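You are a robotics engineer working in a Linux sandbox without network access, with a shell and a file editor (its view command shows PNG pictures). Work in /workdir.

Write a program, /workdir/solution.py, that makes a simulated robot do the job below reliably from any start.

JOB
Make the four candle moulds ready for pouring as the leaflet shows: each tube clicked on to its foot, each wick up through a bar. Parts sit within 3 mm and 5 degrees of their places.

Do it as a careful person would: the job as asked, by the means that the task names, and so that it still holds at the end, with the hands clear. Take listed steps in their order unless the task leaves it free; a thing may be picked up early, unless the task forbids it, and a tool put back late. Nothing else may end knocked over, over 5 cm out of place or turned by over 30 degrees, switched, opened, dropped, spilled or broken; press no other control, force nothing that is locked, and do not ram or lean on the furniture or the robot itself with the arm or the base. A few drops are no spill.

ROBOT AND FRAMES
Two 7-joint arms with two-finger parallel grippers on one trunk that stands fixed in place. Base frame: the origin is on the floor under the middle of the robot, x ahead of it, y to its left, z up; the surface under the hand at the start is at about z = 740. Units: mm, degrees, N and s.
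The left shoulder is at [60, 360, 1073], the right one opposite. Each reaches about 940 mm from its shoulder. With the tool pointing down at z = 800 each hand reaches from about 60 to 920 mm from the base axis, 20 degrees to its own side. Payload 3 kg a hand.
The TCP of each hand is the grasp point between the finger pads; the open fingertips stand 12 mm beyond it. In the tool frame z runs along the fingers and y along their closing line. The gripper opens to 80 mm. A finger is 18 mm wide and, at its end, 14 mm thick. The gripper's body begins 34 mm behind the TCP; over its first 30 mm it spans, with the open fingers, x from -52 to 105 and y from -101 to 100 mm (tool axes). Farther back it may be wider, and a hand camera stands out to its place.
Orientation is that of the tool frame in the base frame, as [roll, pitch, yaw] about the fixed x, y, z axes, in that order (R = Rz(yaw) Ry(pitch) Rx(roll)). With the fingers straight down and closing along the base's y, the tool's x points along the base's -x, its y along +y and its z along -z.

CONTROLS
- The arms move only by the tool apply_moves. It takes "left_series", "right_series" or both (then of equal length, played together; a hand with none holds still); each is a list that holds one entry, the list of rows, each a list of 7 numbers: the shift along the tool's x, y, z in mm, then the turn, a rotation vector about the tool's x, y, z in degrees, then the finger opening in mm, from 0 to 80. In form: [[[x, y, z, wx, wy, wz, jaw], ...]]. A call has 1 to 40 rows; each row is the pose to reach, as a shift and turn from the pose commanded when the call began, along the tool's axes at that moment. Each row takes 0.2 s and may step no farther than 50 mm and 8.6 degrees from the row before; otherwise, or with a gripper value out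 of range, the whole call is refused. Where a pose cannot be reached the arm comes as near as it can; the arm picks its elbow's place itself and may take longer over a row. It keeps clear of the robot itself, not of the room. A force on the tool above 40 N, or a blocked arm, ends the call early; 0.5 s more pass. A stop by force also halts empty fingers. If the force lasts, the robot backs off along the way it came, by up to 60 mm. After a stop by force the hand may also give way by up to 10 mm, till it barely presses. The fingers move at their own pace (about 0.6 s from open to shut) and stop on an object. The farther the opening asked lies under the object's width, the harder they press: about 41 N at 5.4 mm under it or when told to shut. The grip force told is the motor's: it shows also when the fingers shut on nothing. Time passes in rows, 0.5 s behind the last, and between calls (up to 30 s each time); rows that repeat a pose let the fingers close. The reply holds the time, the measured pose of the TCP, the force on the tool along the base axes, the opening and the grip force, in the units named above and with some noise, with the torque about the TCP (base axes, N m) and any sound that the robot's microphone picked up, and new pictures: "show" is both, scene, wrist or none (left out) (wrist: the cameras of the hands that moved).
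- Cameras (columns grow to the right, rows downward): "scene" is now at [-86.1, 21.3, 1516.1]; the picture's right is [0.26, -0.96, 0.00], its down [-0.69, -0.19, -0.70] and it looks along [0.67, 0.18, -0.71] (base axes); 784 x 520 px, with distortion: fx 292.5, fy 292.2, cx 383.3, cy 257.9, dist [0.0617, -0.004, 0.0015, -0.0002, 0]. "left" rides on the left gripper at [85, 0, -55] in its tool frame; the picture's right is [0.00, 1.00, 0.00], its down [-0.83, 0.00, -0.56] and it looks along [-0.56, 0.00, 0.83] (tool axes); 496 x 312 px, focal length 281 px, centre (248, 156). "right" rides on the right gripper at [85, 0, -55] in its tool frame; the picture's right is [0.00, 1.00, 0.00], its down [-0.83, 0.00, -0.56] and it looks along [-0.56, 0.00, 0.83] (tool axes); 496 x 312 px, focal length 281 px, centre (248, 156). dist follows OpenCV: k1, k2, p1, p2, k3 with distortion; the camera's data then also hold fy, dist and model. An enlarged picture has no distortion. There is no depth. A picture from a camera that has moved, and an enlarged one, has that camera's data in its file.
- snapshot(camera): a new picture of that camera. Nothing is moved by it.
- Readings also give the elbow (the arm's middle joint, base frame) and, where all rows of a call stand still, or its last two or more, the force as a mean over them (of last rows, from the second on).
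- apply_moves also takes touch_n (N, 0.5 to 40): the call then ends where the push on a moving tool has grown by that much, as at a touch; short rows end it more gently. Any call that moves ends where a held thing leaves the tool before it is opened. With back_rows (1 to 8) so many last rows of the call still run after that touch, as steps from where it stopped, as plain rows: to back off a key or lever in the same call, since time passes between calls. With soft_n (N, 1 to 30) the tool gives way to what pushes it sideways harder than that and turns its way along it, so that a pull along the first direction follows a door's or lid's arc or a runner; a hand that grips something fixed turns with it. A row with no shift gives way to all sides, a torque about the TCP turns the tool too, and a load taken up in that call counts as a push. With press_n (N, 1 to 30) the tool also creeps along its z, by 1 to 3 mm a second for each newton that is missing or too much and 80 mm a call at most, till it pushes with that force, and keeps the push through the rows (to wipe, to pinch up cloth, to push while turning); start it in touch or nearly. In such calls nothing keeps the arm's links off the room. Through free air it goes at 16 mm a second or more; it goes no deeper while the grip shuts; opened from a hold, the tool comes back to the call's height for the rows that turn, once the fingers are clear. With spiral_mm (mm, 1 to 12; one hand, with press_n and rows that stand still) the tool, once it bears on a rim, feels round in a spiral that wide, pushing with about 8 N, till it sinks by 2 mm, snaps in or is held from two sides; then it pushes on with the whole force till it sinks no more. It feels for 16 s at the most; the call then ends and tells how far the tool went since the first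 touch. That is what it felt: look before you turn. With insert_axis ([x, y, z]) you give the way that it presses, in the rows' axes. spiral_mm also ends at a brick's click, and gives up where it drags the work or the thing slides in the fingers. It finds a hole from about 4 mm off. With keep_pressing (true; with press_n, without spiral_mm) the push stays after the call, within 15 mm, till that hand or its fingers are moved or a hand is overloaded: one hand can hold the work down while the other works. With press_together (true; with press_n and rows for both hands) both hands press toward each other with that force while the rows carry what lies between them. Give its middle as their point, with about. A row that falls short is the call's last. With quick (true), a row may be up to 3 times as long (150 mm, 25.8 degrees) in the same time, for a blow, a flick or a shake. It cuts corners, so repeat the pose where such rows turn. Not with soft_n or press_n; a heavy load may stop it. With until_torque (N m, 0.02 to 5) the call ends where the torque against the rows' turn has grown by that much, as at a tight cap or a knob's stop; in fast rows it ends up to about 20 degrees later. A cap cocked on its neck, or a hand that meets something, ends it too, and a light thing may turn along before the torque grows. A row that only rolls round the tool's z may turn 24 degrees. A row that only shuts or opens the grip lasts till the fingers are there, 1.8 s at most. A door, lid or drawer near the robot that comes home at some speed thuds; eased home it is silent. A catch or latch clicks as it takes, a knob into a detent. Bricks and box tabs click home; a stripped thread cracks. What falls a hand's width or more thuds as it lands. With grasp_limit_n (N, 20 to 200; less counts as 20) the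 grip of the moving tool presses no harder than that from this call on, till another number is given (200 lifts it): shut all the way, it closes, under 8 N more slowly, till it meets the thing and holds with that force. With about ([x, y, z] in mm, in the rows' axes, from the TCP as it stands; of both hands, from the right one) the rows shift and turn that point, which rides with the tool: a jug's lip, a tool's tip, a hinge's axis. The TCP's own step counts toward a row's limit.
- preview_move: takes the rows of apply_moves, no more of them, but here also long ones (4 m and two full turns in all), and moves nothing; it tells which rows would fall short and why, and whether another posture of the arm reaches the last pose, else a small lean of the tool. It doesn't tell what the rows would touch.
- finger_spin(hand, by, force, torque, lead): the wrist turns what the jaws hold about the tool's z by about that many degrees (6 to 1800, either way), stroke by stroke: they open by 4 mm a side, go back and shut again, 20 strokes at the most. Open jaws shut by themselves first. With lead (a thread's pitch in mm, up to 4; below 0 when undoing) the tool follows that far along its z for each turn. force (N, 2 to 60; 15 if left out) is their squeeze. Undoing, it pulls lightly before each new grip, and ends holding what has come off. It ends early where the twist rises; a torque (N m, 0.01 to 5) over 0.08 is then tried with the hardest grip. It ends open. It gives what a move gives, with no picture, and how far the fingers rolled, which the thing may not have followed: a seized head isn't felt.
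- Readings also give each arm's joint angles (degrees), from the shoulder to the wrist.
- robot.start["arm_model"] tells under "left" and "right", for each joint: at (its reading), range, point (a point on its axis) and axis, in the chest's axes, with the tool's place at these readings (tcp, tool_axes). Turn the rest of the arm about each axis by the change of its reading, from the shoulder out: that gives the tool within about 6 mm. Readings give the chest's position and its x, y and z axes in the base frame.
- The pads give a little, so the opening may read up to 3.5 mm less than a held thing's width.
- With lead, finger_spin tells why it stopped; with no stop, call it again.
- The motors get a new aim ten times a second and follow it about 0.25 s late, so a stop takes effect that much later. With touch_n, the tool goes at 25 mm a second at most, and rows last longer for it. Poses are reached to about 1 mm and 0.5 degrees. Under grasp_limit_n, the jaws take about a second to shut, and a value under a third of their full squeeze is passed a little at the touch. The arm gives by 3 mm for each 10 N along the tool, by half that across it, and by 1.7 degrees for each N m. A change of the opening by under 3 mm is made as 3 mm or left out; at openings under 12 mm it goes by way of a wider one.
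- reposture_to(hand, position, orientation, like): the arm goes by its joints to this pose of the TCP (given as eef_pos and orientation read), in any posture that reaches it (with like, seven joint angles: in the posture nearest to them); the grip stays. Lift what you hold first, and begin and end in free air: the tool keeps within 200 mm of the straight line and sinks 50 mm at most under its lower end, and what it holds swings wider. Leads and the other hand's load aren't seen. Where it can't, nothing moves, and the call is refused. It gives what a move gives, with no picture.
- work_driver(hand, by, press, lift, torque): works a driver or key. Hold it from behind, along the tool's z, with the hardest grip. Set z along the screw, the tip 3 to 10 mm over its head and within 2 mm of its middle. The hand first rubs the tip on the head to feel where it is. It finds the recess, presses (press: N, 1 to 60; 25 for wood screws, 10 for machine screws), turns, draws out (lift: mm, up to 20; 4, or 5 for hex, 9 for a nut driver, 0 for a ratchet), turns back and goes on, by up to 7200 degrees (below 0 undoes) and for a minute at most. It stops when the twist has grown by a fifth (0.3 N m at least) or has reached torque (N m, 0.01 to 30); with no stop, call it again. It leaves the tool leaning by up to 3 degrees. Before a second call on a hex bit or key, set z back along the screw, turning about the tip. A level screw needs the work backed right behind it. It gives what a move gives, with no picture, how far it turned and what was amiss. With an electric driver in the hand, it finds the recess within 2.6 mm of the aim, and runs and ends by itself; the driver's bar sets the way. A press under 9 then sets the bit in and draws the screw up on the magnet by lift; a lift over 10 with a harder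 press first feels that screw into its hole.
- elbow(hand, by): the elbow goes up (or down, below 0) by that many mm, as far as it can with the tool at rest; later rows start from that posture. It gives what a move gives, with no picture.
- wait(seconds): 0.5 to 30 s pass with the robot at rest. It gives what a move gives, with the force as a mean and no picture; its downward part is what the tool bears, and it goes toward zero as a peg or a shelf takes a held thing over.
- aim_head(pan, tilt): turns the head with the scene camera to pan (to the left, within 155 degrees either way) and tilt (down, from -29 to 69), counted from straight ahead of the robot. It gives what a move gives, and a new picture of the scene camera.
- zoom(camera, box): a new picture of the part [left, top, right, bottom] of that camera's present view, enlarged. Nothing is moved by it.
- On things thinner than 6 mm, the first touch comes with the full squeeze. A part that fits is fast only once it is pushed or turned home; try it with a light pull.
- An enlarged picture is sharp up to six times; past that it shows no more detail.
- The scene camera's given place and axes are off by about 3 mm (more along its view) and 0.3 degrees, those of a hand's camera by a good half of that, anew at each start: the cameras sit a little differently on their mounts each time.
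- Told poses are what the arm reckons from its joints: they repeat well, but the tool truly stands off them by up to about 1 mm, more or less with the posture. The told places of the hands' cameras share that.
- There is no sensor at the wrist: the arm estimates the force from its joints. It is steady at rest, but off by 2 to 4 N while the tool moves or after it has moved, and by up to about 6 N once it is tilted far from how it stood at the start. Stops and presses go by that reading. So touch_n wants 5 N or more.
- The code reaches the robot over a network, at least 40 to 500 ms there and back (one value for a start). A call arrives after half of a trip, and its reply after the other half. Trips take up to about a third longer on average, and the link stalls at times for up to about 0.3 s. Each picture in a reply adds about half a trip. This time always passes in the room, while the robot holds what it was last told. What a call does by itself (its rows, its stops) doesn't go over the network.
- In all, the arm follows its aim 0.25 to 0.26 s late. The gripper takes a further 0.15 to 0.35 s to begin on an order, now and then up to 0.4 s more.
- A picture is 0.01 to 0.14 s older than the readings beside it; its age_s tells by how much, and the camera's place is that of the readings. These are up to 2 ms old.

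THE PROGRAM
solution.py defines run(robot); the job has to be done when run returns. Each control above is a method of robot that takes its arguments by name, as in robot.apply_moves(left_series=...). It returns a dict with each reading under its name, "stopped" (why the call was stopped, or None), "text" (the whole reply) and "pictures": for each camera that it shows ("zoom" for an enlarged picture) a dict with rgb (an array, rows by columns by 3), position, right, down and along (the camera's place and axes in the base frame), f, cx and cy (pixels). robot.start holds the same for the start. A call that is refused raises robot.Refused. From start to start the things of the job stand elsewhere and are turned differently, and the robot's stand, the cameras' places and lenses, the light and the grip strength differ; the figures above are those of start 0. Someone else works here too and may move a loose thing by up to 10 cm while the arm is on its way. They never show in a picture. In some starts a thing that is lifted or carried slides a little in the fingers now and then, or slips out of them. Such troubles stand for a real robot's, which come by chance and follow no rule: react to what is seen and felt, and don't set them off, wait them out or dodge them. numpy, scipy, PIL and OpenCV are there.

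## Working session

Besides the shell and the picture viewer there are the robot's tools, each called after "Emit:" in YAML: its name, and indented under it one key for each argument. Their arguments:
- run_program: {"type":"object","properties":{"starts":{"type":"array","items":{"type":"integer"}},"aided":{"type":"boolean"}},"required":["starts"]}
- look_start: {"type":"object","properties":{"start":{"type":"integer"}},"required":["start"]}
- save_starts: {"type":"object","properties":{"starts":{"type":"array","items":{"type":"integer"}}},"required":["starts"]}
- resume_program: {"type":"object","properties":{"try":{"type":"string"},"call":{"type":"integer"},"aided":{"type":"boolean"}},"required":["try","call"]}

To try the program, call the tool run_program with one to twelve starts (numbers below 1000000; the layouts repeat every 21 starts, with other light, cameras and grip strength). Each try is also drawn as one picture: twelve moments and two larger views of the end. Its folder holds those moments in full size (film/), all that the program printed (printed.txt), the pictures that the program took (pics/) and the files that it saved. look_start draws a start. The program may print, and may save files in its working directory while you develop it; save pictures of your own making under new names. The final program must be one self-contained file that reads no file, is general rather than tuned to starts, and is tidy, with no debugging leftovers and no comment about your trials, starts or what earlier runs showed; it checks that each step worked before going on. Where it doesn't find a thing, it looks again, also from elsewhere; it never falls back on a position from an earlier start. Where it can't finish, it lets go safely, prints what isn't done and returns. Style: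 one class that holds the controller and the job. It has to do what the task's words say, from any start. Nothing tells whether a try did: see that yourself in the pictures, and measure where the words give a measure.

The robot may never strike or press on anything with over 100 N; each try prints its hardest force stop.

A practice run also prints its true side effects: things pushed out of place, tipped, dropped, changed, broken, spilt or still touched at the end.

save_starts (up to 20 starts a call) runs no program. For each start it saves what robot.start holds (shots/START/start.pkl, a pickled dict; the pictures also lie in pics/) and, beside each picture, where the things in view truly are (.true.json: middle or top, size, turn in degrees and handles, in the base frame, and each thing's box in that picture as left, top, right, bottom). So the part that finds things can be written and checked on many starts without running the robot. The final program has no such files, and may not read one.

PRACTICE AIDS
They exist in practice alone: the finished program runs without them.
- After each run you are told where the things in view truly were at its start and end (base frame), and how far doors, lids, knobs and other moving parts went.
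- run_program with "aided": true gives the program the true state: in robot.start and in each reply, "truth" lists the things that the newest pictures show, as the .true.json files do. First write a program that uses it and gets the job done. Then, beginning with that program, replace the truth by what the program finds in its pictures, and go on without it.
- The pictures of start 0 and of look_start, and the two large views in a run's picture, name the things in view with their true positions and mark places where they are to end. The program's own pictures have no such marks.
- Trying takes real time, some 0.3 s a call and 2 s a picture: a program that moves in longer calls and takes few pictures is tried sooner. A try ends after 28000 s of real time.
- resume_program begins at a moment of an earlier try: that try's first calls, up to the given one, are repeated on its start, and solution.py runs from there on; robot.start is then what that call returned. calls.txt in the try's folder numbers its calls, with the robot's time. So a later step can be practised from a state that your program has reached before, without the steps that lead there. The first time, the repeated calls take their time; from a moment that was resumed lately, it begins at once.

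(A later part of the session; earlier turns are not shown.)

```bash
cd /workdir && ls src tools && cat tools/build.sh && cat src/exp.py && wc -l src/*.py && tools/sm 24 38 40 41 | grep -v REFUSED | cut -c1-220
```

```text
src:
a_head.py
b_parts.py
c_vision.py
d_plan.py
e_job.py
exp.py
z_dev.py

tools:
acc.py
acc2.py
bardim.py
bardim2.py
bargrips.py
base_explore.py
build.sh
cal.py
dbg.py
dims.py
dims2.py
dims3.py
dims4.py
dims5.py
edit.py
grpacc.py
heads.py
heads2.py
hov.py
inh.py
lg
lib0.py
mk
mock.py
mont.py
mos.py
plantest.py
rack.py
replay.py
sec
sm
surv.py
surv2.py
t1.py
t2.py
top.py
truth.py
why.py
cd /workdir
cat src/a_head.py src/b_parts.py src/c_vision.py src/d_plan.py > tools/lib0.py
[ -f src/e_job.py ] && cat src/e_job.py >> tools/lib0.py
if [ -f src/e_job.py ]; then
 if [ "$1" = final ]; then cp tools/lib0.py solution.py; else cat tools/lib0.py src/z_dev.py > solution.py; fi
fi
python -m py_compile solution.py
def experiment(j):
    seed=int(abs(j.state['left_eef_pos'][0]*1000+j.state['right_eef_pos'][1]*77))%100000+SALT
    rng=np.random.default_rng(seed)
    todo={k:int(rng.integers(0,4)) for k in KINDS}; count={k:0 for k in KINDS}
    orig=j.reposture
    def reposture(arm,joints):
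        k=arm.load.shape.kind if arm.load else None
        if k in todo and apart(linkage(arm,joints)[2][-1],j.base.pose@shift(0,0,200))[0]<170 and sys._getframe(1).f_code.co_name=='travel':
            count[k]+=1
            if count[k]==todo[k]+1:
                n=min(int(rng.uniform(0.6,1.25)*len(joints)),len(joints))
                if n>=2: orig(arm,joints[:n])
                print('!!! DROP',k,(j.tool(arm)@arm.held)[:3,3],'c%d'%_D.calls)
                g=min(j.gap(arm)+8,80)
                r=j.robot.apply_moves(**{arm.name+'_series':[[[0,0,0,0,0,0,g]]*5]})
                j.set_fingers(arm,0)
        return orig(arm,joints)
    j.reposture=reposture
    j.run()
SALT=0; KINDS=('foot','wick','tube','bar')
  134 src/a_head.py
  168 src/b_parts.py
  429 src/c_vision.py
  192 src/d_plan.py
  781 src/e_job.py
   20 src/exp.py
  100 src/z_dev.py
 1824 total
#### 24
!!! DROP foot [678.5 297.5 903.9] c140
!!! c128 foot of the square mould: it slipped out of the fingers
!!! DROP wick [708.2 293.8 967.2] c301
!!! c289 wick of the square mould: it slipped out of the fingers
!!! DROP tube [753.6 -87.9 940.5] c380
!!! c367 tube of the wide mould: it slipped out of the fingers
!!! c446 tube of the wide mould: it or the base is nowhere to be seen
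!!! c508 tube of the wide mould: it is not where it was seen
!!! c558 tube of the wide mould: it is not where it was seen
!!! c615 tube of the wide mould: it is not where it was seen
!!! c694 tube of the wide mould: it is not where it was seen
!!! c780 tube of the wide mould: it is not where it was seen
!!! c859 tube of the wide mould: it or the base is nowhere to be seen
!!! DROP bar [719.1 252.2 915.5] c1063
!!! c1052 bar of the slim mould: it slipped out of the fingers
!!! c1128 bar of the slim mould: it does not go home
!!! c1273 bar of the slim mould: it does not go home
!!! c1397 bar of the slim mould: it does not go home
!!! c1523 bar of the slim mould: it does not go home
!!! c1651 bar of the slim mould: it does not go home
!!! c1775 bar of the slim mould: it does not go home
!!! c1899 bar of the slim mould: it does not go home
Not done: tube of the wide mould bar of the wide mould bar of the slim mould
END t2710 calls 2022 cpu 323
#### 38
!!! DROP foot [720.3 241.4 897.4] c84
!!! c72 foot of the hexagon mould: it slipped out of the fingers
!!! c149 foot of the hexagon mould: it or the base is nowhere to be seen
!!! c262 foot of the hexagon mould: it or the base is nowhere to be seen
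!!! c375 foot of the hexagon mould: it or the base is nowhere to be seen
!!! c489 foot of the hexagon mould: it or the base is nowhere to be seen
!!! c602 foot of the hexagon mould: it or the base is nowhere to be seen
!!! c715 foot of the hexagon mould: it or the base is nowhere to be seen
!!! c828 foot of the hexagon mould: it or the base is nowhere to be seen
!!! DROP tube [655.7 284.7 956.7] c1112
!!! c1098 tube of the square mould: it slipped out of the fingers
!!! DROP bar [701.8 310.5 920.6] c1290
!!! c1278 bar of the square mould: it slipped out of the fingers
!!! c1354 bar of the square mould: it is not where it was seen
!!! c1397 bar of the square mould: it is not where it was seen
!!! c1467 bar of the square mould: it does not go home
!!! c1546 bar of the square mould: it does not go home
!!! c1640 bar of the square mould: it does not go home
!!! c1712 bar of the square mould: it does not go home
!!! c1786 bar of the square mould: it does not go home
Not done: foot of the hexagon mould wick of the hexagon mould tube of the hexagon mould bar of the hexagon mould bar of the square mould
END t2405 calls 1882 cpu 304
#### 40
!!! DROP foot [720.3 139.8 896.7] c90
!!! c63 foot of the hexagon mould: it slipped out of the fingers
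!!! c154 foot of the hexagon mould: it or the base is nowhere to be seen
!!! c304 foot of the square mould: it slipped out of the fingers
!!! c327 foot of the square mould: the left arm has no clear way
!!! c398 foot of the square mould: the left arm has no clear way
!!! c408 foot of the square mould: the left arm has no clear way
!!! c418 foot of the square mould: the left arm has no clear way
!!! c428 foot of the square mould: the left arm has no clear way
!!! c438 foot of the square mould: the left arm has no clear way
!!! c448 foot of the square mould: the left arm has no clear way
!!! DROP tube [640.5 121.2 960] c599
!!! c585 tube of the hexagon mould: it slipped out of the fingers
!!! c638 tube of the slim mould: it slipped out of the fingers
!!! DROP bar [687.3 122.1 917] c733
!!! c721 bar of the hexagon mould: it slipped out of the fingers
 inspect 1.3 mm 0.3 deg
 inspect 1.1 mm 0.5 deg
Not done: foot of the square mould wick of the square mould tube of the square mould bar of the square mould
END t1429 calls 832 cpu 176
#### 41
!!! DROP foot [785.4 342.1 897.3] c48
!!! c35 foot of the wide mould: it slipped out of the fingers
 inspect 1.0 mm 0.1 deg
!!! DROP wick [659.5 312.3 964.8] c233
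!!! c222 wick of the square mould: it slipped out of the fingers
!!! DROP tube [699.8 200.4 960.6] c367
!!! c354 tube of the hexagon mould: it slipped out of the fingers
!!! c432 foot of the hexagon mould: it or the base is nowhere to be seen
!!! c545 foot of the hexagon mould: it or the base is nowhere to be seen
!!! c658 foot of the hexagon mould: it or the base is nowhere to be seen
!!! c771 foot of the hexagon mould: it or the base is nowhere to be seen
!!! c884 foot of the hexagon mould: it or the base is nowhere to be seen
!!! c997 foot of the hexagon mould: it or the base is nowhere to be seen
!!! c1110 foot of the hexagon mould: it or the base is nowhere to be seen
!!! DROP bar [643.6 104.4 925.7] c1316
!!! c1300 bar of the square mould: it slipped out of the fingers
 inspect 1.3 mm 0.5 deg
 inspect 1.0 mm 0.3 deg
Not done: foot of the hexagon mould wick of the hexagon mould tube of the hexagon mould bar of the hexagon mould
END t2418 calls 1447 cpu 211
```

```bash
cd /workdir && sed -n 1,400p src/e_job.py
```

```text
# ---------------------------------------------------------------------------- the job

PARKED = {"left": shift(250, 780, 1050) @ turn(Z * 60) @ DOWN,
          "right": shift(380, -600, 1050) @ turn(Z * -40) @ DOWN}
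SEEN = 0.42      # the least support for a thing to count as seen
SURE = 0.5       # the same for large things, and for parts that lie in an unusual way
DEPTH = 440      # how far in front of the base parts are looked for
SPREAD = 670     # how far to the sides of the base parts are looked for
EASY = 4.5       # a move that costs less isn't worth splitting in two
TOUCH = 7        # the force at which a part counts as set down
PUSHES = 26, 34  # forces tried in turn to click a tube home
MAX_TRIES = 8    # for each seat


class MouldAssembler:
    """Controls the robot and does the job. A step that goes wrong raises RuntimeError."""

    def __init__(self, robot):
        self.robot, self.state = robot, dict(robot.start)
        self.arms = [make_arm(robot.start, name) for name in ("left", "right")]
        self.table, self.head_offset = 740.0, np.zeros(3)
        self.seats = make_seats()
        shapes = [BASE, LEAFLET, BOARD, BOARD, RACK] + sorted(
            (seat.shape for seat in self.seats), key=lambda shape: shape.kind != "tube")
        self.things = [Record(shape=shape, pose=None, seat=None, tries=0) for shape in shapes]
        self.base, self.leaflet, self.parts = *self.things[:2], self.things[5:]
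        self.mistaken = []  # shapes and places that a closer look did not bear out
        self.clicked = False

    # ------------------------------------------------------------------------ moving

    def tool(self, arm):
        pose = shift(self.state[f"{arm.name}_eef_pos"])
        pose[:3, :3] = Rotation.from_euler("xyz", self.state[f"{arm.name}_orientation"],
                                           degrees=True).as_matrix()
        return pose

    def gap(self, arm):
        return self.state[f"{arm.name}_finger_gap"]

    def take_in(self, arm, reply):
        """Notes the readings of a move, and whether the held thing is still there."""
        self.state.update(reply)
        heard = " ".join(line for line in reply["text"].splitlines() if "heard" in line)
        self.clicked |= "snap" in heard or "click" in heard
        if arm.load and ("left the tool" in str(reply["stopped"])
                         or self.gap(arm) < min(arm.grip.least, 8)):
            self.forget(arm.load)
            arm.load = None
            raise RuntimeError("it slipped out of the fingers")

    def play(self, arm, poses, origin=None, **options):
        """Runs the tool through the poses; returns why it was stopped, if it was.

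        origin: the pose last commanded, where something has kept the tool from getting there.
        """
        for first in range(0, len(poses), 40):
            steps = inv(self.tool(arm) if origin is None else origin) @ poses[first:first + 40]
            rows = np.column_stack([steps[:, :3, 3], rotation_vector(steps),
                                    np.full(len(steps), arm.opening)])
            series = {f"{arm.name}_series": [rows.tolist()]}
            self.take_in(arm, self.robot.apply_moves(**series, **options))
            if self.state["stopped"]:
                return self.state["stopped"]
        return None

    def line(self, arm, *stations, step=25.0, **options):
        poses = poses_along([self.tool(arm), *stations], step)
        return self.play(arm, poses + [stations[-1]], **options)

    def go(self, arm, *stations, step=25.0):
        """A move along straight lines that has to arrive."""
        stopped = self.line(arm, *stations, step=step)
        if not stopped and apart(self.tool(arm), stations[-1])[0] > 2:  # it began while pressing
            self.line(arm, stations[-1], step=step)
        self.check_arrival(arm, stations[-1])

    def travel(self, arm, goal):
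        """Goes to the goal clear of everything known, with the other arm out of the way."""
        if goal is not PARKED[arm.name]:
            self.park([other for other in self.arms if other is not arm])
        start, room = self.tool(arm), self.room(arm.load)
        joints = np.array(self.state[f"{arm.name}_joint angles"])
        if apart(start, goal)[0] < 120 and abs(postures(arm, goal[None])[1] - joints).max() < 35:
            gaps = gaps_along(arm, [start] + poses_along([start, goal], 15), room)
            if gaps.min() > max(2, 0.7 * min(gaps[0], gaps[-1])) and not arm.load:
                return self.go(arm, goal)
        load = carry(arm.held, arm.load.shape.corners) if arm.load else [12 * Z]
        for up, across, down in routes(arm, start, goal, load, room):
            if apart(start, up[-1])[0] > 1:
                self.go(arm, *up[1:], step=35)
            self.reposture(arm, across)
            return self.go(arm, *down[1:], step=35)
        raise RuntimeError(f"the {arm.name} arm has no clear way")

    def reposture(self, arm, joints):
        """Swings the arm through rows of joint angles, in as few legs as it accepts."""
        goal = linkage(arm, joints)[2][-1]
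        angles = Rotation.from_matrix(goal[:3, :3]).as_euler("xyz", degrees=True)
        try:
            self.take_in(arm, self.robot.reposture_to(
                hand=arm.name, position=goal[:3, 3].tolist(), orientation=angles.tolist(),
                like=joints[-1].tolist()))
        except self.robot.Refused:
            if len(joints) < 4:
                raise
            for half in np.array_split(joints, 2):
                self.reposture(arm, half)
        self.check_arrival(arm, goal)

    def check_arrival(self, arm, goal):
        if self.state["stopped"] or max(apart(self.tool(arm), goal)) > 4:
            why = self.state["stopped"] or "out of reach"
            raise RuntimeError(f"the {arm.name} arm did not arrive ({why})")

    def park(self, arms):
        for arm in arms:
            if max(apart(self.tool(arm), PARKED[arm.name])) > 10:
                self.travel(arm, PARKED[arm.name])

    def set_fingers(self, arm, opening):
        arm.opening = float(opening)
        self.play(arm, [self.tool(arm)] * 2)

    def known(self, *but):
        return [thing for thing in self.things
                if thing.pose is not None and not any(thing is other for other in but)]

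    def loose(self, shape=None):
        """The known parts that aren't in a seat: all of them, or those of one shape."""
        return [part for part in self.parts if part.pose is not None and not part.seat
                and (shape is None or part.shape is shape)]

    def room(self, *but):
        """What an arm has to keep clear of."""
        things = self.known(*but)
        clouds = [carry(thing.pose, thing.shape.cloud) for thing in things]
        wall = 1090.0
        if self.leaflet.pose is not None:
            wall = carry(self.leaflet.pose, LEAFLET.corners)[:, 0].max() + 60
        top = max([cloud[:, 2].max() for cloud, thing in zip(clouds, things)
                   if thing is not self.leaflet] + [self.table + 122])
        return Record(points=np.vstack(clouds + [np.zeros((0, 3))]), table=self.table, top=top,
                      wall=np.r_[-X, -wall])

    # ------------------------------------------------------------------------ seeing

    def enlarged(self, camera, box):
        return self.robot.zoom(camera=camera, box=[int(v) for v in box])["pictures"]["zoom"]

    def calibrate(self, arm):
        """Finds how the hand's camera sits on its mount, from the look of the open fingers."""
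        arm.eye = make_view(self.robot.start["pictures"][arm.name])
        arm.eye.camera = inv(self.tool(arm)) @ arm.eye.camera
        if self.gap(arm) < 79:
            self.set_fingers(arm, 80)
        views = [make_view(self.enlarged(arm.name, (left, 220, left + 146, 312)))
                 for left in (30, 320)]
        for view in views:
            view.camera, view.faint = arm.eye.camera, 0.04
        starts = [start for k, view in product(range(-8, 9), views) for _, start in
                  slide(FINGER_EDGES, [shift(-0.8 * k, 0, 0.6 * k)], view, 6, 0.3)]
        score, pose = best_first(fit(FINGER_EDGES, start, views, (2, 2, 2, 0.05, 0.05, 0.05),
                                     np.eye(4), (0.8, 0.4, 0.2, 0.1)) for start in starts)[0]
        if score > 0.65:
            arm.lens = inv(arm.eye.camera) @ inv(pose) @ arm.eye.camera

    def fingers(self, arm):
        return [(FINGER, self.tool(arm) @ shift(0, side * (self.gap(arm) / 2 + 7.5), -10))
                for side in (1, -1)]

    def close_up(self, arm, points, margin):
        """An enlarged picture of the hand's camera that takes in the points."""
        local = carry(inv(self.tool(arm)), points)
        border = margin * pixels_per_mm(arm.eye, local.mean(0))
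        pixels, size = project(arm.eye, local), arm.eye.size
        low, high = np.clip([pixels.min(0) - border, pixels.max(0) + border], 0, size)
        span = size * max(*(high - low) / size, 1 / 5)
        corner = np.clip((low + high - span) / 2, 0, size - span)
        picture = self.enlarged(arm.name, [*corner, *corner + span])
        return make_view(picture, arm.lens, self.fingers(arm))

    def focus(self, view, thing):
        """Lets all other things hide this one in the view."""
        view.covers = view.fingers + [(other.shape, other.pose) for other in self.known(thing)
                                      if other.shape.kind != "board"]
        return view

    def mosaic(self, camera, low, high, size, columns):
        """Enlargements of a part of a camera's picture, joined."""
        span = size * (high[0] - low[0] + 10 * (columns - 1)) / columns / size[0]
        low = np.minimum(low, size - span)
        rows = int(np.ceil((high[1] - low[1] - 10) / (span[1] - 10)))
        lefts, tops = (np.linspace(low[i], max(high[i] - span[i], low[i]), count)
                       for i, count in enumerate((columns, rows)))
        return stitch([self.enlarged(camera, (*corner, *corner + span))
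                       for corner in product(lefts, tops)])

    def head_view(self, pan=8):
        self.park(self.arms)
        whole = make_view(self.robot.aim_head(pan=pan, tilt=45)["pictures"]["scene"])
        area = list(product((310, 1050), (-560, 900), (self.table, self.table + 290)))
        pixels = project(whole, carry(turn(Z * (pan - 8)), area))
        low, high = np.clip([pixels.min(0), pixels.max(0)], 0, whole.size)
        view = make_view(self.mosaic("scene", low, high, whole.size, 3))
        view.camera[:3, 3] += self.head_offset
        return view

    def hover_over(self, place):
        """Holds the nearer hand's camera high over a place, looking down; returns its arm."""
        arm = min(self.arms, key=lambda a: length(place[:2] - a.points[0, :2]))
        away = place[:2] - arm.points[0, :2]
        eye = shift(*arm.points[0, :2] + unit(away) * np.clip(length(away), 380, 830),
                    self.table + 320)
        tools = eye @ np.array(spins(ROUND)) @ FLIP @ inv(arm.eye.camera)
        costs = postures(arm, tools)[0] - gaps_along(arm, tools, self.room())
        self.travel(arm, tools[costs.argmin()])
        return arm

    def view_from_above(self, place):
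        arm = self.hover_over(place)
        picture = self.mosaic(arm.name, np.zeros(2), arm.eye.size - (0, 6), arm.eye.size, 2)
        return make_view(picture, arm.lens, self.fingers(arm))

    def floor(self, place):
        """The height of what a thing at this place would lie on."""
        heights = [self.table]
        for thing in self.known(self.leaflet):
            extent = thing.shape.corners.max(0)
            if thing.shape.radius > 100 and all(abs(carry(inv(thing.pose), place))[:2] < extent[:2]):
                heights.append(self.table + thing.shape.floor)
        return max(heights)

    def is_fast(self, thing):
        """Whether a thing can't have left its place since it was last seen."""
        if not thing.seat:
            return thing.shape.kind in ("board", "leaflet")
        return thing.shape.kind == "tube" or any(
            seat is thing.seat for part in self.things if part.seat for seat in part.seat.below)

    def verify(self, thing, view):
        """Corrects a thing's pose by a view in which it should show, or else forgets it."""
        shape, pose = thing.shape, thing.pose
        if (pose is None or self.is_fast(thing)
                or seen_edges(shape, pose, self.focus(view, thing))[3] < 0.55):
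            return
        if thing.seat or not view.fingers:
            there = track(shape, pose, view, 8, (5, 5, 2, 2, 2, 2))[0] > 0.3
        elif thing is self.base:
            there = self.follow_base(view, 110, (10, 10, 0.5, 0.01, 0.01, 3))
        else:
            score, thing.pose = identify(shape, pose, view, self.floors(thing))
            there = score > SEEN
        if not there:
            self.forget(thing)

    def follow_base(self, view, reach=4, doubt=(1, 1, 0.3, 0.01, 0.01, 0.1)):
        """Corrects the base's pose by what a hand's camera shows of it and of the parts in it."""
        parts = [(part.shape, part.seated) for part in self.known()
                 if part.seat and part.shape.kind in ("foot", "tube")]
        group = Record(kind="group", sides=4, members=[(BASE, np.eye(4))] + parts)
        view.covers = view.fingers + [(thing.shape, thing.pose) for thing in self.known()
                                      if thing.shape.radius < 100
                                      and (thing.shape.kind == "bar" or not thing.seat)]
        upright = shift(Z * (self.table + 12 - self.base.pose[2, 3])) @ self.base.pose
        score, pose = track(group, upright, view, reach, doubt)
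        if score > SEEN:
            self.note(self.base, level(BASE, pose))
        return score > SEEN

    def take_stock(self, view, things=None):
        """Finds the things in the view whose place is unknown or has changed."""
        for thing in [self.base] + self.things[:0:-1]:
            self.verify(thing, view)
        view.covers, things = list(view.fingers), things or self.things
        for thing in self.known():
            account_for(thing.shape, thing.pose, view)
        shapes = {id(thing.shape): thing.shape for thing in things}.values()
        for usual, shape in product((True, False), shapes):
            missing = [thing for thing in things if thing.shape is shape and thing.pose is None]
            rests = shape.rests if usual else shape.odd_rests
            if not (missing and rests) or (shape is RACK and not view.fingers):
                continue
            floor = (lambda place: self.table) if shape.radius > 100 else self.floor
            least = SEEN if usual and shape.radius < 100 else SURE
            found = sweep(shape, rests, view, floor, 6 + 4 * len(missing))
            for score, pose in best_first(found + self.on_seats(shape, view)):
                if missing and score > least and self.is_free(shape, pose):
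                    self.note(missing.pop(0), pose)
                    account_for(shape, pose, view)

    def on_seats(self, shape, view):
        """Seeks a part that has fallen on to an open seat of its own; (support, pose) pairs."""
        places = [self.base.pose @ seat.pose for seat in self.open_seats()
                  if seat.shape is shape and view.fingers and self.base.pose is not None]
        found = [identify(shape, place, view, bottom(shape, place) + np.array([0, 6]))
                 for place in places if seen_edges(shape, place, view)[3] > 0.5]
        return [(score, pose) for score, pose in found if score > SURE]

    def is_free(self, shape, pose):
        """Whether a thing could be at this pose, for all that is known."""
        if self.base.pose is not None:
            ahead, aside, _ = (pose - self.base.pose)[:3, 3]
            if ahead < -DEPTH or abs(aside) > SPREAD:
                return False
        if shape is RACK and self.floor(pose[:3, 3]) != self.table + BOARD.floor:
            return False
        if sum(other is shape and apart(pose, at)[0] < 25 for other, at in self.mistaken) > 1:
            return False
        return not any(overlap(shape, pose, thing.shape, thing.pose) for thing in self.known()
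                       if thing.shape is shape or "board" not in (shape.kind, thing.shape.kind))

    def note(self, thing, pose):
        """Sets a thing's pose; what sits in the base goes along with it."""
        thing.pose = pose
        if thing.seat:
            thing.seated = inv(self.base.pose) @ pose
        for part in self.things if thing is self.base else ():
            if part.seat:
                part.pose = pose @ part.seated

    def forget(self, thing):
        thing.pose = thing.seat = None
        for part in self.things if thing is self.base else ():
            if part.seat:
                part.pose = None

    def first_survey(self):
        """Finds the base, measures it and the table from close by, then finds the rest."""
        for arm in self.arms:
            self.calibrate(arm)
        for pan in (8, 40, -25):
            view = self.head_view(pan)
            self.take_stock(view, [self.base, self.leaflet])
            if self.base.pose is not None:
                break
        else:
            raise RuntimeError("the base is not in sight")
        from_afar = self.base.pose[:3, 3]
        above = self.view_from_above(from_afar)
        score, pose = track(BASE, self.base.pose, above, 110, (10, 10, 10, 0.05, 0.05, 3))
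        if score > SEEN and length(pose[:3, 3] - from_afar) < 25:
            self.base.pose, self.table = level(BASE, pose), pose[2, 3] - 12
            self.head_offset = pose[:3, 3] - from_afar
        view.camera[:3, 3] += self.head_offset
        view.taken[:], self.leaflet.pose = 0, None
        self.take_stock(view)
        self.take_stock(above)
        if self.base.pose is None:
            raise RuntimeError("the base is not where it was seen")
        for end in carry(self.base.pose, [350 * X, -350 * X]):
            self.take_stock(self.view_from_above(end))
        self.search(self.all_found)

    def all_found(self):
        return all(thing.pose is not None for thing in self.parts)

    def search(self, found):
        """Looks with the head, then from above with the hands, until `found` is true."""
        if not found():
            self.take_stock(self.head_view())
        for ahead, aside in product((820, 520), (-400, 0, 400)):
            if found():
                return
            middle = 0 if self.base.pose is None else self.base.pose[1, 3]
            self.take_stock(self.view_from_above(np.array([ahead, middle + aside])))
        self.mistaken = []

    # ------------------------------------------------------------------------ choosing moves

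    def stops(self, thing, rests):
        """Yields, for each of a few clear spots on the bare table, poses to set a thing down in."""
        points = self.room(thing).points[::3, :2]
        spots = [np.array(spot) for spot in product(range(400, 660, 40), range(-400, 440, 40))]
        rated = best_first((min(length(points - spot).min(), 120) - length(spot - (520, 0)) / 8, spot)
                           for spot in spots if length(spot - thing.pose[:2, 3]) > 60)
        taken = []
        for _, spot in rated:
            if len(taken) < 3 and all(length(spot - other) > 100 for other in taken):
                taken.append(spot)
                yield [shift(*spot, self.table - bottom(thing.shape, pose)) @ turn(Z * yaw) @ pose
                       for pose, period in rests for yaw in np.arange(0, period, max(45, period / 4))]

    def plan(self, thing, seat, ignored=()):
        """The next move of a thing: to its seat or else, as without a seat, to a clear spot."""
        shape, room = thing.shape, self.room(thing, *ignored)
        thing.pose = shift(Z * max(self.table - bottom(shape, thing.pose), 0)) @ thing.pose

        def holds(pose, picking=True):
            return [best_holds(arm, shape, shape.grips, pose, room, picking) for arm in self.arms]

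        def best(first, second):
            return cheapest(self.arms, shape.grips, first, second)

        here, move = holds(thing.pose), Record(cost=np.inf)
        there = holds(self.base.pose @ seat.pose, False) if seat else here
        if seat and np.isinf(best(there, there).cost):
            return None
        if np.isinf(best(here, here).cost):
```

```bash
cd /workdir && sed -n 400,790p src/e_job.py; cat src/z_dev.py | head -100
```

```text
        if np.isinf(best(here, here).cost):
            return self.plan_drag(thing, room)
        if seat:
            move = best(here, there)
            move.seat = seat
        for poses in chain(self.stops(thing, shape.rests), self.stops(thing, shape.odd_rests[:1])):
            if move.cost < EASY:
                break
            for between in map(holds, poses):
                relay = best(here, between)
                relay.cost += min(best(between, there).cost, 30) + 2.5 if seat else 0
                move = min(move, relay, key=lambda option: option.cost)
            if np.isfinite(move.cost):
                break
        return move if np.isfinite(move.cost) else None

    def plan_drag(self, thing, room):
        """A move that draws a low thing, under one fingertip, to where a grip reaches it."""
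        cloud = carry(thing.pose, thing.shape.cloud)
        top = shift(*thing.pose[:2, 3], cloud[:, 2].max())
        touches = [best_holds(arm, TOUCHES, TOUCHES.grips, top, room) for arm in self.arms]
        move = cheapest(self.arms, TOUCHES.grips, touches, touches)
        if np.ptp(cloud[:, 2]) > 58 or np.isinf(move.cost):
            return None
        floor = max(map(self.floor, cloud[::len(cloud) // 40 + 1]))
        others = KDTree(room.points[room.points[:, 2] > floor + 2])
        move.cost, move.drag = np.inf, True
        for way in np.vstack([ring(12, 30, 0), ring(12, 60, 0)]):
            gaps = [others.query(cloud + k * way)[0].min() for k in np.linspace(0, 1, 5)]
            if min(gaps) > min(gaps[0] - 1, 4) and gaps_along(
                    move.arm, [shift(way) @ move.pick], room)[0] > 2:
                cost = self.picking_cost(thing.shape, shift(way) @ thing.pose, room)
                if cost < move.cost:
                    move.cost, move.place = cost, shift(way) @ move.pick
        return move if np.isfinite(move.cost) else None

    def picking_cost(self, shape, pose, room):
        extras = [hold.cost for hold in shape.grips]
        return min(min(best_holds(arm, shape, shape.grips, pose, room)[0] + extras)
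                   for arm in self.arms)

    def obstacle(self, thing, seat):
        """The loose part, or else the bare wick, that is most in the way of moving this one."""
        loose = [other for other in self.loose() if other is not thing]
        wicks = [other for other in self.known() if other.shape.kind == "wick" and other.seat
                 and not self.is_fast(other) and all(other.seat is not s for s in seat.below)]
        for others in (loose, loose + wicks):
            if others and (move := self.plan(thing, seat, others)):
                break
        else:
            raise RuntimeError("no grip reaches it")
        tools = [shift(way) @ tool for tool in (move.pick, move.place)
                 for way in ways_out(tool, tool is move.pick)]
        hand = Record(**{**vars(move.arm), "opening": move.grip.wide})
        return min(others, key=lambda other: gaps_along(
            hand, tools, self.room(*self.known(other))).sum())

    def shut_in(self):
        """The loose tubes and bars that no hand would reach once the moulds stand beside them."""
        found = []
        for thing in self.loose():
            earlier = self.seats[:[seat.shape is thing.shape for seat in self.seats].index(True)]
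            if thing.shape.kind in ("tube", "bar") and apart(thing.pose, self.base.pose)[0] < 300:
                now, later = self.room(*self.loose()), self.room(*self.loose())
                later.points = np.vstack([now.points] + [
                    carry(self.base.pose @ seat.pose, seat.shape.cloud) for seat in earlier])
                before, after = (self.picking_cost(thing.shape, thing.pose, room)
                                 for room in (now, later))
                if after > before + 3:
                    found.append(thing)
        return found

    # ------------------------------------------------------------------------ handling

    def floors(self, thing):
        """The heights that the lowest point of a thing may have."""
        standing = thing.shape.kind == "wick" and thing.pose[2, 2] > 0.9
        heights = [self.table, self.table + (11 if standing else 8)]  # wicks stand in a rack
        return np.array(heights + [height for height in [bottom(thing.shape, thing.pose)]
                                   if height > heights[1] + 4])

    def approach(self, thing, seat):
        """Looks at a thing from ever closer until two pictures agree; returns the move for it."""
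        shape, first = thing.shape, None
        for _ in range(12):
            move, expected = self.plan(thing, seat), thing.pose
            if move:
                arm, move.arm.opening = move.arm, move.grip.wide
                self.travel(arm, move.pick @ shift(0, 0, -45 if first else -95))
            elif not first:
                arm = self.hover_over(expected[:3, 3])
            elif seat:
                first = self.bring(self.obstacle(thing, seat), None)
                continue
            else:
                raise RuntimeError("no grip reaches a part that is in the way")
            view = self.close_up(arm, carry(expected, shape.corners), 8 if first else 22)
            self.focus(view, thing)
            if first:
                pose = settle(shape, expected, [first, view], self.floors(thing))[1]
                score, pose = fit(shape, pose, [view], (1, 1, 0.02, 0.02, 0.02, 1),
                                  slacks=(0.6, 0.3))
                if score > SEEN:
                    move.goal = move.place @ inv(move.pick) @ expected
                    thing.pose, move.pick = pose, pose @ inv(expected) @ move.pick
                    if max(apart(pose, expected)) < 3:
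                        return move
                    continue
            score, thing.pose = identify(shape, expected, view, self.floors(thing))
            first = view if score > SEEN and not first else None
            if score <= SEEN:
                self.forget(thing)
                self.mistaken.append((shape, expected))
                self.take_stock(self.view_from_above(expected[:3, 3]))
                if thing.pose is None:
                    break
        self.forget(thing)
        raise RuntimeError("it is not where it was seen")

    def take_hold(self, arm, thing, hold, tool):
        """Moves the open fingers round a thing, shuts them and lifts it a little."""
        above = self.tool(arm)
        near = tool @ shift(0, 0, -6)
        self.play(arm, poses_along([above, near], 4) + poses_along([near, tool], 1.5) + [tool],
                  touch_n=12)
        if apart(self.tool(arm), tool)[0] > 3.5:
            self.line(arm, above)
            raise RuntimeError("something is in the way of the fingers")
        self.set_fingers(arm, 0)
        if not hold.least < self.gap(arm) < hold.most:
            self.set_fingers(arm, max(hold.wide, min(self.gap(arm) + 6, 80)))
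            self.line(arm, above)
            raise RuntimeError("the fingers did not close on it")
        arm.load, arm.grip, arm.held = thing, hold, inv(self.tool(arm)) @ thing.pose
        arm.held[1, 3] = 0
        self.go(arm, shift(6 * Z) @ self.tool(arm), step=3)

    def drag(self, thing, move):
        """Sets a fingertip on the thing and draws it along the table."""
        arm, way = move.arm, (move.place - move.pick)[:3, 3] * (1, 1, 0)
        self.go(arm, shift(6 * Z) @ move.pick, step=8)
        self.line(arm, shift(-14 * Z) @ move.pick, step=1.5, touch_n=TOUCH)
        start = self.tool(arm)
        if apart(start, move.pick)[0] > 12:
            raise RuntimeError("the fingertip does not meet it")
        self.line(arm, shift(way) @ start, step=3, press_n=TOUCH,
                  insert_axis=(-start[2, :3]).tolist())
        thing.pose = shift((self.tool(arm) - start)[:3, 3] * (1, 1, 0)) @ thing.pose
        self.go(arm, shift(40 * Z) @ self.tool(arm), step=10)

    def release(self, arm):
        """Opens the fingers a little and lifts them off the thing."""
        thing, arm.load = arm.load, None
        thing.pose = self.tool(arm) @ arm.held
        self.set_fingers(arm, arm.grip.ajar)
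        self.go(arm, shift(60 * Z) @ self.tool(arm), step=12)

    def sight(self, arm, points):
        """Measures how the part sits in the fingers, in a picture that also shows the points."""
        thing, tool = arm.load, self.tool(arm)
        corners = carry(tool @ arm.held, thing.shape.corners)
        sunk = corners - Z * SLIDES[thing.shape.kind]
        view = self.close_up(arm, np.vstack([corners, sunk, points]), 12)
        score, held = in_hand(thing.shape, arm.held, tool, self.focus(view, thing))
        if score < SEEN:
            raise RuntimeError("it does not sit in the fingers as it should")
        arm.held, thing.pose = held, tool @ held
        return view

    def lower(self, arm, goal, force):
        """Lowers the held thing till it bears with that force; returns how far from the goal."""
        tool = goal @ inv(arm.held)
        deepest = shift(-Z * (3 + 0.7 * force)) @ tool  # the arm gives by that much
        if self.line(arm, tool, deepest, step=1.5, touch_n=force):
            return (self.tool(arm) @ arm.held - goal)[2, 3]
        self.play(arm, [self.tool(arm)] * 2, origin=deepest)
        return np.inf

    def line_up(self, arm, seat, local):
        """Brings the held part, by sight, exactly over the pose `local` of the base's frame."""
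        def tool_at(height):
            return shift(height * Z) @ self.base.pose @ local @ inv(arm.held)

        self.travel(arm, tool_at(seat.entry + 20))
        outline, seen = carry(self.base.pose @ local, seat.shape.corners), False
        outline = outline[outline[:, 2] < outline[:, 2].min() + 12]
        for look in range(4):
            before = tool_at(0)
            seen |= self.follow_base(self.sight(arm, outline))
            if look and not seen:
                raise RuntimeError("its seat is not where it was")
            if gaps_along(arm, [tool_at(3)], self.room(arm.load))[0] <= 0:
                raise RuntimeError("it has slid too far in the fingers")
            for _ in range(4):
                if max(apart(self.tool(arm), tool_at(seat.lead + 7))) > 0.3:
                    self.go(arm, tool_at(seat.lead + 7), step=15)
            if look and max(apart(before, tool_at(0))) < 2:
                return

    def put_in(self, arm, seat, goal):
        """Puts the held part into its seat and makes sure that it sits there."""
        thing, local = arm.load, inv(self.base.pose) @ goal
        for _ in range(3):
            self.line_up(arm, seat, local)
            above, self.clicked = self.tool(arm), False
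            if self.lower(arm, self.base.pose @ local, TOUCH) < seat.play:
                for force in PUSHES if thing.shape.kind == "tube" else ():
                    if not self.clicked:
                        self.lower(arm, self.tool(arm) @ arm.held, force)
                if self.clicked or thing.shape.kind != "tube":
                    break
            self.go(arm, above, step=4)
        else:
            raise RuntimeError("it does not go home")
        for again in (True, True, False):
            tool = self.tool(arm)
            self.release(arm)
            distance, twist = self.inspect(arm, thing, local)
            if not (again and thing.shape.kind == "bar" and (distance > 1.2 or twist > 2.5)):
                break
            self.take_hold(arm, thing, arm.grip, tool)
            self.go(arm, shift(5 * Z) @ self.base.pose @ local @ inv(arm.held))
            self.lower(arm, self.base.pose @ local, TOUCH)
        self.accept(thing, seat, local, distance, twist)

    def accept(self, thing, seat, local, distance, twist):
        """Notes a part as seated, if it is near enough to its place."""
        if distance > 2.8 or twist > 4.5:
            raise RuntimeError("it sits askew")
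        thing.seat = seat
        self.note(thing, self.base.pose @ local)

    def inspect(self, arm, thing, local):
        """Looks at a part just let go; returns by how many mm and degrees it is off its place."""
        shape = thing.shape
        if shape.kind == "tube":
            return 0, 0  # it can't have clicked anywhere else
        view = self.close_up(arm, carry(thing.pose, shape.corners), 14)
        self.follow_base(view)
        goal = self.base.pose @ local
        score, thing.pose = track(shape, goal, self.focus(view, thing), 5, (3, 3, 0.1, 1, 1, 4))
        if score < SEEN:
            raise RuntimeError("it is not to be seen in its place")
        if shape.kind == "bar":
            wick = min((part for part in self.known() if part.shape.kind == "wick"),
                       key=lambda part: apart(part.pose, goal))
            if track(wick.shape, wick.pose, self.focus(view, wick), 3, (2,) * 3 + (0.1,) * 3)[0] < 0.2:
                raise RuntimeError("the wick does not show above it")
        return apart(thing.pose, goal)

    def set_down(self, arm, goal):
        """Puts the held thing on the table."""
        self.travel(arm, shift(25 * Z) @ goal @ inv(arm.held))
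        try:
            self.sight(arm, carry(goal, arm.load.shape.corners))
            self.go(arm, shift(8 * Z) @ goal @ inv(arm.held))
        except RuntimeError:
            if not arm.load:
                raise
        self.lower(arm, goal, TOUCH)
        self.release(arm)

    def put_away(self, arm):
        """Sets the held thing down on a clear spot, in whichever way the grip allows."""
        thing = arm.load
        shape, room = thing.shape, self.room(thing)
        hold = Record(**{**vars(arm.grip), "tool": inv(arm.held)})
        for poses in chain(self.stops(thing, shape.rests), self.stops(thing, shape.odd_rests)):
            costs, tools = min((best_holds(arm, shape, [hold], shift(3 * Z) @ pose, room, False)
                                for pose in poses), key=lambda option: option[0][0])
            if np.isfinite(costs[0]):
                return self.set_down(arm, tools[0] @ arm.held)
        raise RuntimeError("there is no place to set it down")

    # ------------------------------------------------------------------------ the job

    def part_in(self, seat):
        return next((thing for thing in self.things if thing.seat is seat), None)

    def open_seats(self):
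        """The empty seats under which the mould is complete, in the leaflet's order."""
        return [seat for seat in self.seats
                if not self.part_in(seat) and all(map(self.part_in, seat.below))]

    def bring(self, thing, seat):
        """Takes a thing to its seat, by way of the table where need be; without one, aside."""
        thing.seat = None
        for _ in range(6):
            move = self.approach(thing, seat)
            self.go(move.arm, move.pick @ shift(0, 0, -32))
            if move.drag:
                self.drag(thing, move)
                continue
            self.take_hold(move.arm, thing, move.grip, move.pick)
            if move.seat:
                return self.put_in(move.arm, seat, move.goal)
            self.set_down(move.arm, move.goal)
            if not seat:
                return None
        raise RuntimeError("no grip takes it to its place")

    def blocks(self, thing, seat):
        """Whether a loose thing lies in or over a seat."""
        points = carry(inv(self.base.pose @ seat.pose) @ thing.pose, thing.shape.cloud)
        corners = seat.shape.corners
        return any((length(points[:, :2]) < length(corners[:, :2]).max() + 3)
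                   & (points[:, 2] > corners[:, 2].min() - 2))

    def fill(self, seat):
        if seat is self.seats[len(MOULDS)] and seat.tries < 3:
            for thing in self.shut_in():
                self.bring(thing, None)
        self.search(lambda: self.base.pose is not None and self.loose(seat.shape))
        if self.base.pose is None or not self.loose(seat.shape):
            raise RuntimeError("it or the base is nowhere to be seen")
        thing = min(self.loose(seat.shape), key=lambda part: (
            not self.blocks(part, seat), part.tries, apart(part.pose, self.base.pose @ seat.pose)))
        for other in self.loose():
            if other is not thing and self.blocks(other, seat):
                return self.bring(other, None)
        thing.tries += 1
        return self.bring(thing, seat)

    def recover(self):
        """Empties the hands and looks at where the work broke off, and at the base."""
        places = [self.tool(arm)[:3, 3] for arm in self.arms
                  if apart(self.tool(arm), PARKED[arm.name])[0] > 50]
        for arm in self.arms:
            if arm.load:
                self.put_away(arm)
        for place in places:
            self.take_stock(self.view_from_above(place))
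        if self.base.pose is not None:
            self.take_stock(self.view_from_above(self.base.pose[:3, 3]))
        self.search(self.all_found)

    def look_over(self):
        """Looks at the finished moulds from the side; a bar that is off its place is loose again."""
        tools = self.base.pose @ np.array(spins(2)) @ turn(Z * 90) @ shift(-70, 0, 230) @ DOWN
        costs = np.array([postures(arm, tools)[0] for arm in self.arms])
        side, index = np.unravel_index(costs.argmin(), costs.shape)
        arm, arm.opening = self.arms[side], 80.0
        self.travel(arm, tools[index])
        for bar in [part for part in self.known() if part.shape.kind == "bar"]:
            seat, bar.seat = bar.seat, None
            self.accept(bar, seat, bar.seated, *self.inspect(arm, bar, bar.seated))

    def finish(self):
        """Lets go of everything, clears the hands and tells what isn't done."""
        for arm in self.arms:
            if arm.load and not self.attempt("letting go", self.put_away, arm) and arm.load:
                below = shift(Z * (self.table - self.tool(arm)[2, 3])) @ self.tool(arm) @ arm.held
                if self.attempt("letting go", self.lower, arm, below, TOUCH):
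                    self.attempt("letting go", self.release, arm)
            self.attempt("clearing the hands", self.park, [arm])
        missing = [seat.name for seat in self.seats if not self.part_in(seat)]
        print("Not done: " + ", ".join(missing) if missing else "All four moulds are ready.")

    def attempt(self, name, step, *arguments):
        """Runs a step and tells whether it worked."""
        try:
            step(*arguments)
        except (RuntimeError, self.robot.Refused) as trouble:
            print(f"{name}: {trouble}")
            return False
        return True

    def run(self):
        if any(self.attempt("first look", self.first_survey) for _ in range(3)):
            while seats := [seat for seat in self.open_seats() if seat.tries < MAX_TRIES]:
                seats[0].tries += 1
                if not self.attempt(seats[0].name, self.fill, seats[0]):
                    self.attempt("recovering", self.recover)
                if any(arm.load for arm in self.arms):
                    break
                if not self.open_seats():
                    self.attempt("last look", self.look_over)
        self.finish()


def run(robot):
    MouldAssembler(robot).run()


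# ==== DEV ====
import sys, time, pickle, os, traceback
np.set_printoptions(precision=1, suppress=True, linewidth=200)
_D=Record(n=0,truth=[],job=None,calls=0)
def _p(pose):
    return '%s tilt%.1f yaw%.1f'%(pose[:3,3].round(1),angle(pose[:3,2],Z),np.degrees(np.arctan2(pose[1,0],pose[0,0])))
def _d(a,b): return 'd%s r%s'%((a[:3,3]-b[:3,3]).round(1),rotation_vector(a@inv(b)).round(1))
def _truth(shape,pose):
    c=[t for t in _D.truth if t['name'].split()[-1]==shape.kind.replace('group','base')]
    if not c: return ''
    t=min(c,key=lambda t:length(t['centre']-pose[:3,3]))
    return ' TRUE err%s yaw%.0f tilt%.0f'%((pose[:3,3]-t['centre']).round(1),t['yaw'],t['tilt'])
def _e(t):
    c=[length(x['centre']-t.pose[:3,3]) for x in _D.truth if x['name'].split()[-1]==t.shape.kind]
    return '(E%.0f)'%min(c) if c and min(c)>3.5 and t is not _D.job.parts[0] else ''
_mv=make_view
def make_view(picture,*a,**k):
    v=_mv(picture,*a,**k); v.rgb=picture['rgb']; v.call=_D.calls; return v
def _draw(tag,view,items):
    _D.n+=1; sc=2 if view.size[0]<600 else 1
    im=cv2.resize(view.rgb,None,fx=sc,fy=sc,interpolation=cv2.INTER_CUBIC)
    for k,(sh,pose) in enumerate(items):
        for p in seen_edges(sh,pose,view,None if len(items)<3 else [])[1]: cv2.circle(im,tuple(np.round(((p+.5)*sc-.5)*16).astype(int).tolist()),8+8*sc,[(255,0,0),(0,0,255),(255,0,255)][k%3],-1,cv2.LINE_AA,4)
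    cv2.imwrite('o/%03d.jpg'%_D.n,im[...,::-1]); return '#%03d'%_D.n
def _sid(sh):
    return -1 if sh is FINGER else -2 if sh is RACK else [i-(i>4) for i,t in enumerate(_D.job.things) if t.shape is sh][0]
def _pack(a):
    if isinstance(a,Record) and hasattr(a,'tones'): return dict(view=1,rgb=cv2.imencode('.png',a.rgb)[1],camera=a.camera,f=a.f,centre=a.centre,covers=[(_sid(s),p) for s,p in a.covers])
    if isinstance(a,Record) and hasattr(a,'members'): return dict(shape=0,members=[(_sid(s),p) for s,p in a.members])
    if isinstance(a,Record) and hasattr(a,'edges'): return dict(shape=_sid(a))
    if isinstance(a,list): return [_pack(x) for x in a]
    return a
def _wrap(name):
    f=globals()[name]
    def g(shape,pose,*a,**k):
        r=f(shape,pose,*a,**k)
        if 'self' in sys._getframe(1).f_locals and shape.kind!='fingers' and sys._getframe(1).f_code.co_name!='verify':
            v=[x for x in a if isinstance(x,(Record,list))][0]; v=v[-1] if isinstance(v,list) else v
            P=a[0]@r[1] if name=='in_hand' else r[1]
            print('   ',name,shape.kind,'%.2f'%r[0],_p(P),_d(r[1],pose),_truth(shape,P),_draw(name,v,[(shape,P)]))
            pickle.dump((name,_pack([shape,pose,*a]),k,r,_D.truth),open('o/%03d.pkl'%_D.n,'wb'))
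        return r
    globals()[name]=g
for _n in ('track','settle','identify','in_hand','fit'): _wrap(_n)
_sw=sweep; _S={}
def sweep(*a):
    r=_sw(*a)
    for sc,p in r: _S[p.tobytes()]=sc
    return r
class _Robot:
    def __init__(s,r): s.r=r; s.start=r.start; s.Refused=r.Refused
    def __getattr__(s,n):
        def call(**k):
            try: r=getattr(s.r,n)(**k); _D.calls+=1
            except s.Refused as e: print('    REFUSED',n,e); raise
            if r.get('truth') and r.get('pictures'): _D.truth=r['truth']
            return r
        return call
class Dev(MouldAssembler):
    def play(s,arm,poses,origin=None,**o):
        r=super().play(arm,poses,origin,**o)
        if not poses: return r
        snd=[l for l in s.state['text'].split('\n') if 'sound' in l or 'heard' in l or 'click' in l]
        if r or o or snd or max(apart(s.tool(arm),poses[-1]))>2 or (len(poses)==2 and poses[0] is poses[1]):
            print('    c%d'%_D.calls,arm.name[0],len(poses),o or '','at',s.tool(arm)[:3,3],_d(s.tool(arm),poses[-1]),'F',s.state[arm.name+'_force'],'gap',s.gap(arm),'part z%.1f'%(s.tool(arm)@arm.held)[2,3] if arm.load else '',r or '',snd or '')
        if not r and max(apart(s.tool(arm),poses[-1]))>4 and not o: print('      TEXT',[l for l in s.state['text'].split('\n') if not l.startswith(('left_','right_','chest','head','t:'))])
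        return r
    def inspect(s,*a):
        r=super().inspect(*a); print('    inspect %.1f mm %.1f deg'%r); return r
    def lower(s,*a):
        r=super().lower(*a); print('    height %.1f'%r); return r
    def first_survey(s):
        super().first_survey(); pickle.dump([t.pose for t in s.things],open('things.pkl','wb'))
    def attempt(s,name,*a):
        r=super().attempt('!!! c%d '%_D.calls+name,*a)
        if not r: print('    at c%d'%_D.calls,s.state.get('stopped'),[l for l in s.state.get('text','').split('\n') if 'heard' in l])
        return r
    def plan(s,thing,seat,*a):
        t=time.process_time(); m=super().plan(thing,seat,*a)
        if not m: print('  plan NONE',_p(thing.pose)); pickle.dump(([t.pose for t in s.things],[t.seat and t.seat.name for t in s.things]),open('none%d.pkl'%_D.calls,'wb')); return m
        T=np.array([m.pick,m.place]); c=np.column_stack([T[:,:3,3],angle(T[:,:3,2],-Z)*np.sign(T[:,2,0]),postures(m.arm,T)[1][:,[2,6]]])
        print('  plan',m.arm.name,'cost%.1f'%m.cost,'direct' if m.seat else 'RELAY','w%.0f'%m.grip.width,'pick',c[0].round().astype(int),'place',c[1].round().astype(int),'%.1fs'%(time.process_time()-t))
        return m
    def fill(s,seat):
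        print('==',seat.name,'t%.0f call %d cpu%.0f'%(s.state['t'],_D.calls,time.process_time())); return super().fill(seat)
    def take_stock(s,view,*a,**k):
        old=[t.pose for t in s.things]; r=super().take_stock(view,*a,**k)
        print('  stock c%d'%_D.calls,_draw('stock',view,[(t.shape,t.pose) for t in s.known()]),'; '.join(t.shape.kind+(' LOST' if t.pose is None else str(t.pose[:3,3].round().astype(int))+'t%.0f'%angle(t.pose[:3,2],Z)+('s%.0f'%(100*_S[t.pose.tobytes()]) if t.pose.tobytes() in _S else '')+_e(t)) for t,o in zip(s.things,old) if t.pose is not o and (o is None or t.pose is None or apart(o,t.pose)[0]>7 or _e(t))))
        return r
def run(robot):
    os.makedirs('o',exist_ok=True); out=sys.stdout; sys.stdout=open('log.txt','w',buffering=1)
    try:
        _D.job=j=Dev(_Robot(robot))
        if os.path.exists('/workdir/src/exp.py'): exec(open('/workdir/src/exp.py').read(),globals()); experiment(j)
        else: j.run()
        print('END t%.0f calls %d cpu %.0f'%(j.state['t'],_D.calls,time.process_time()))
    except Exception: traceback.print_exc(file=sys.stdout)
    sys.stdout=out
```

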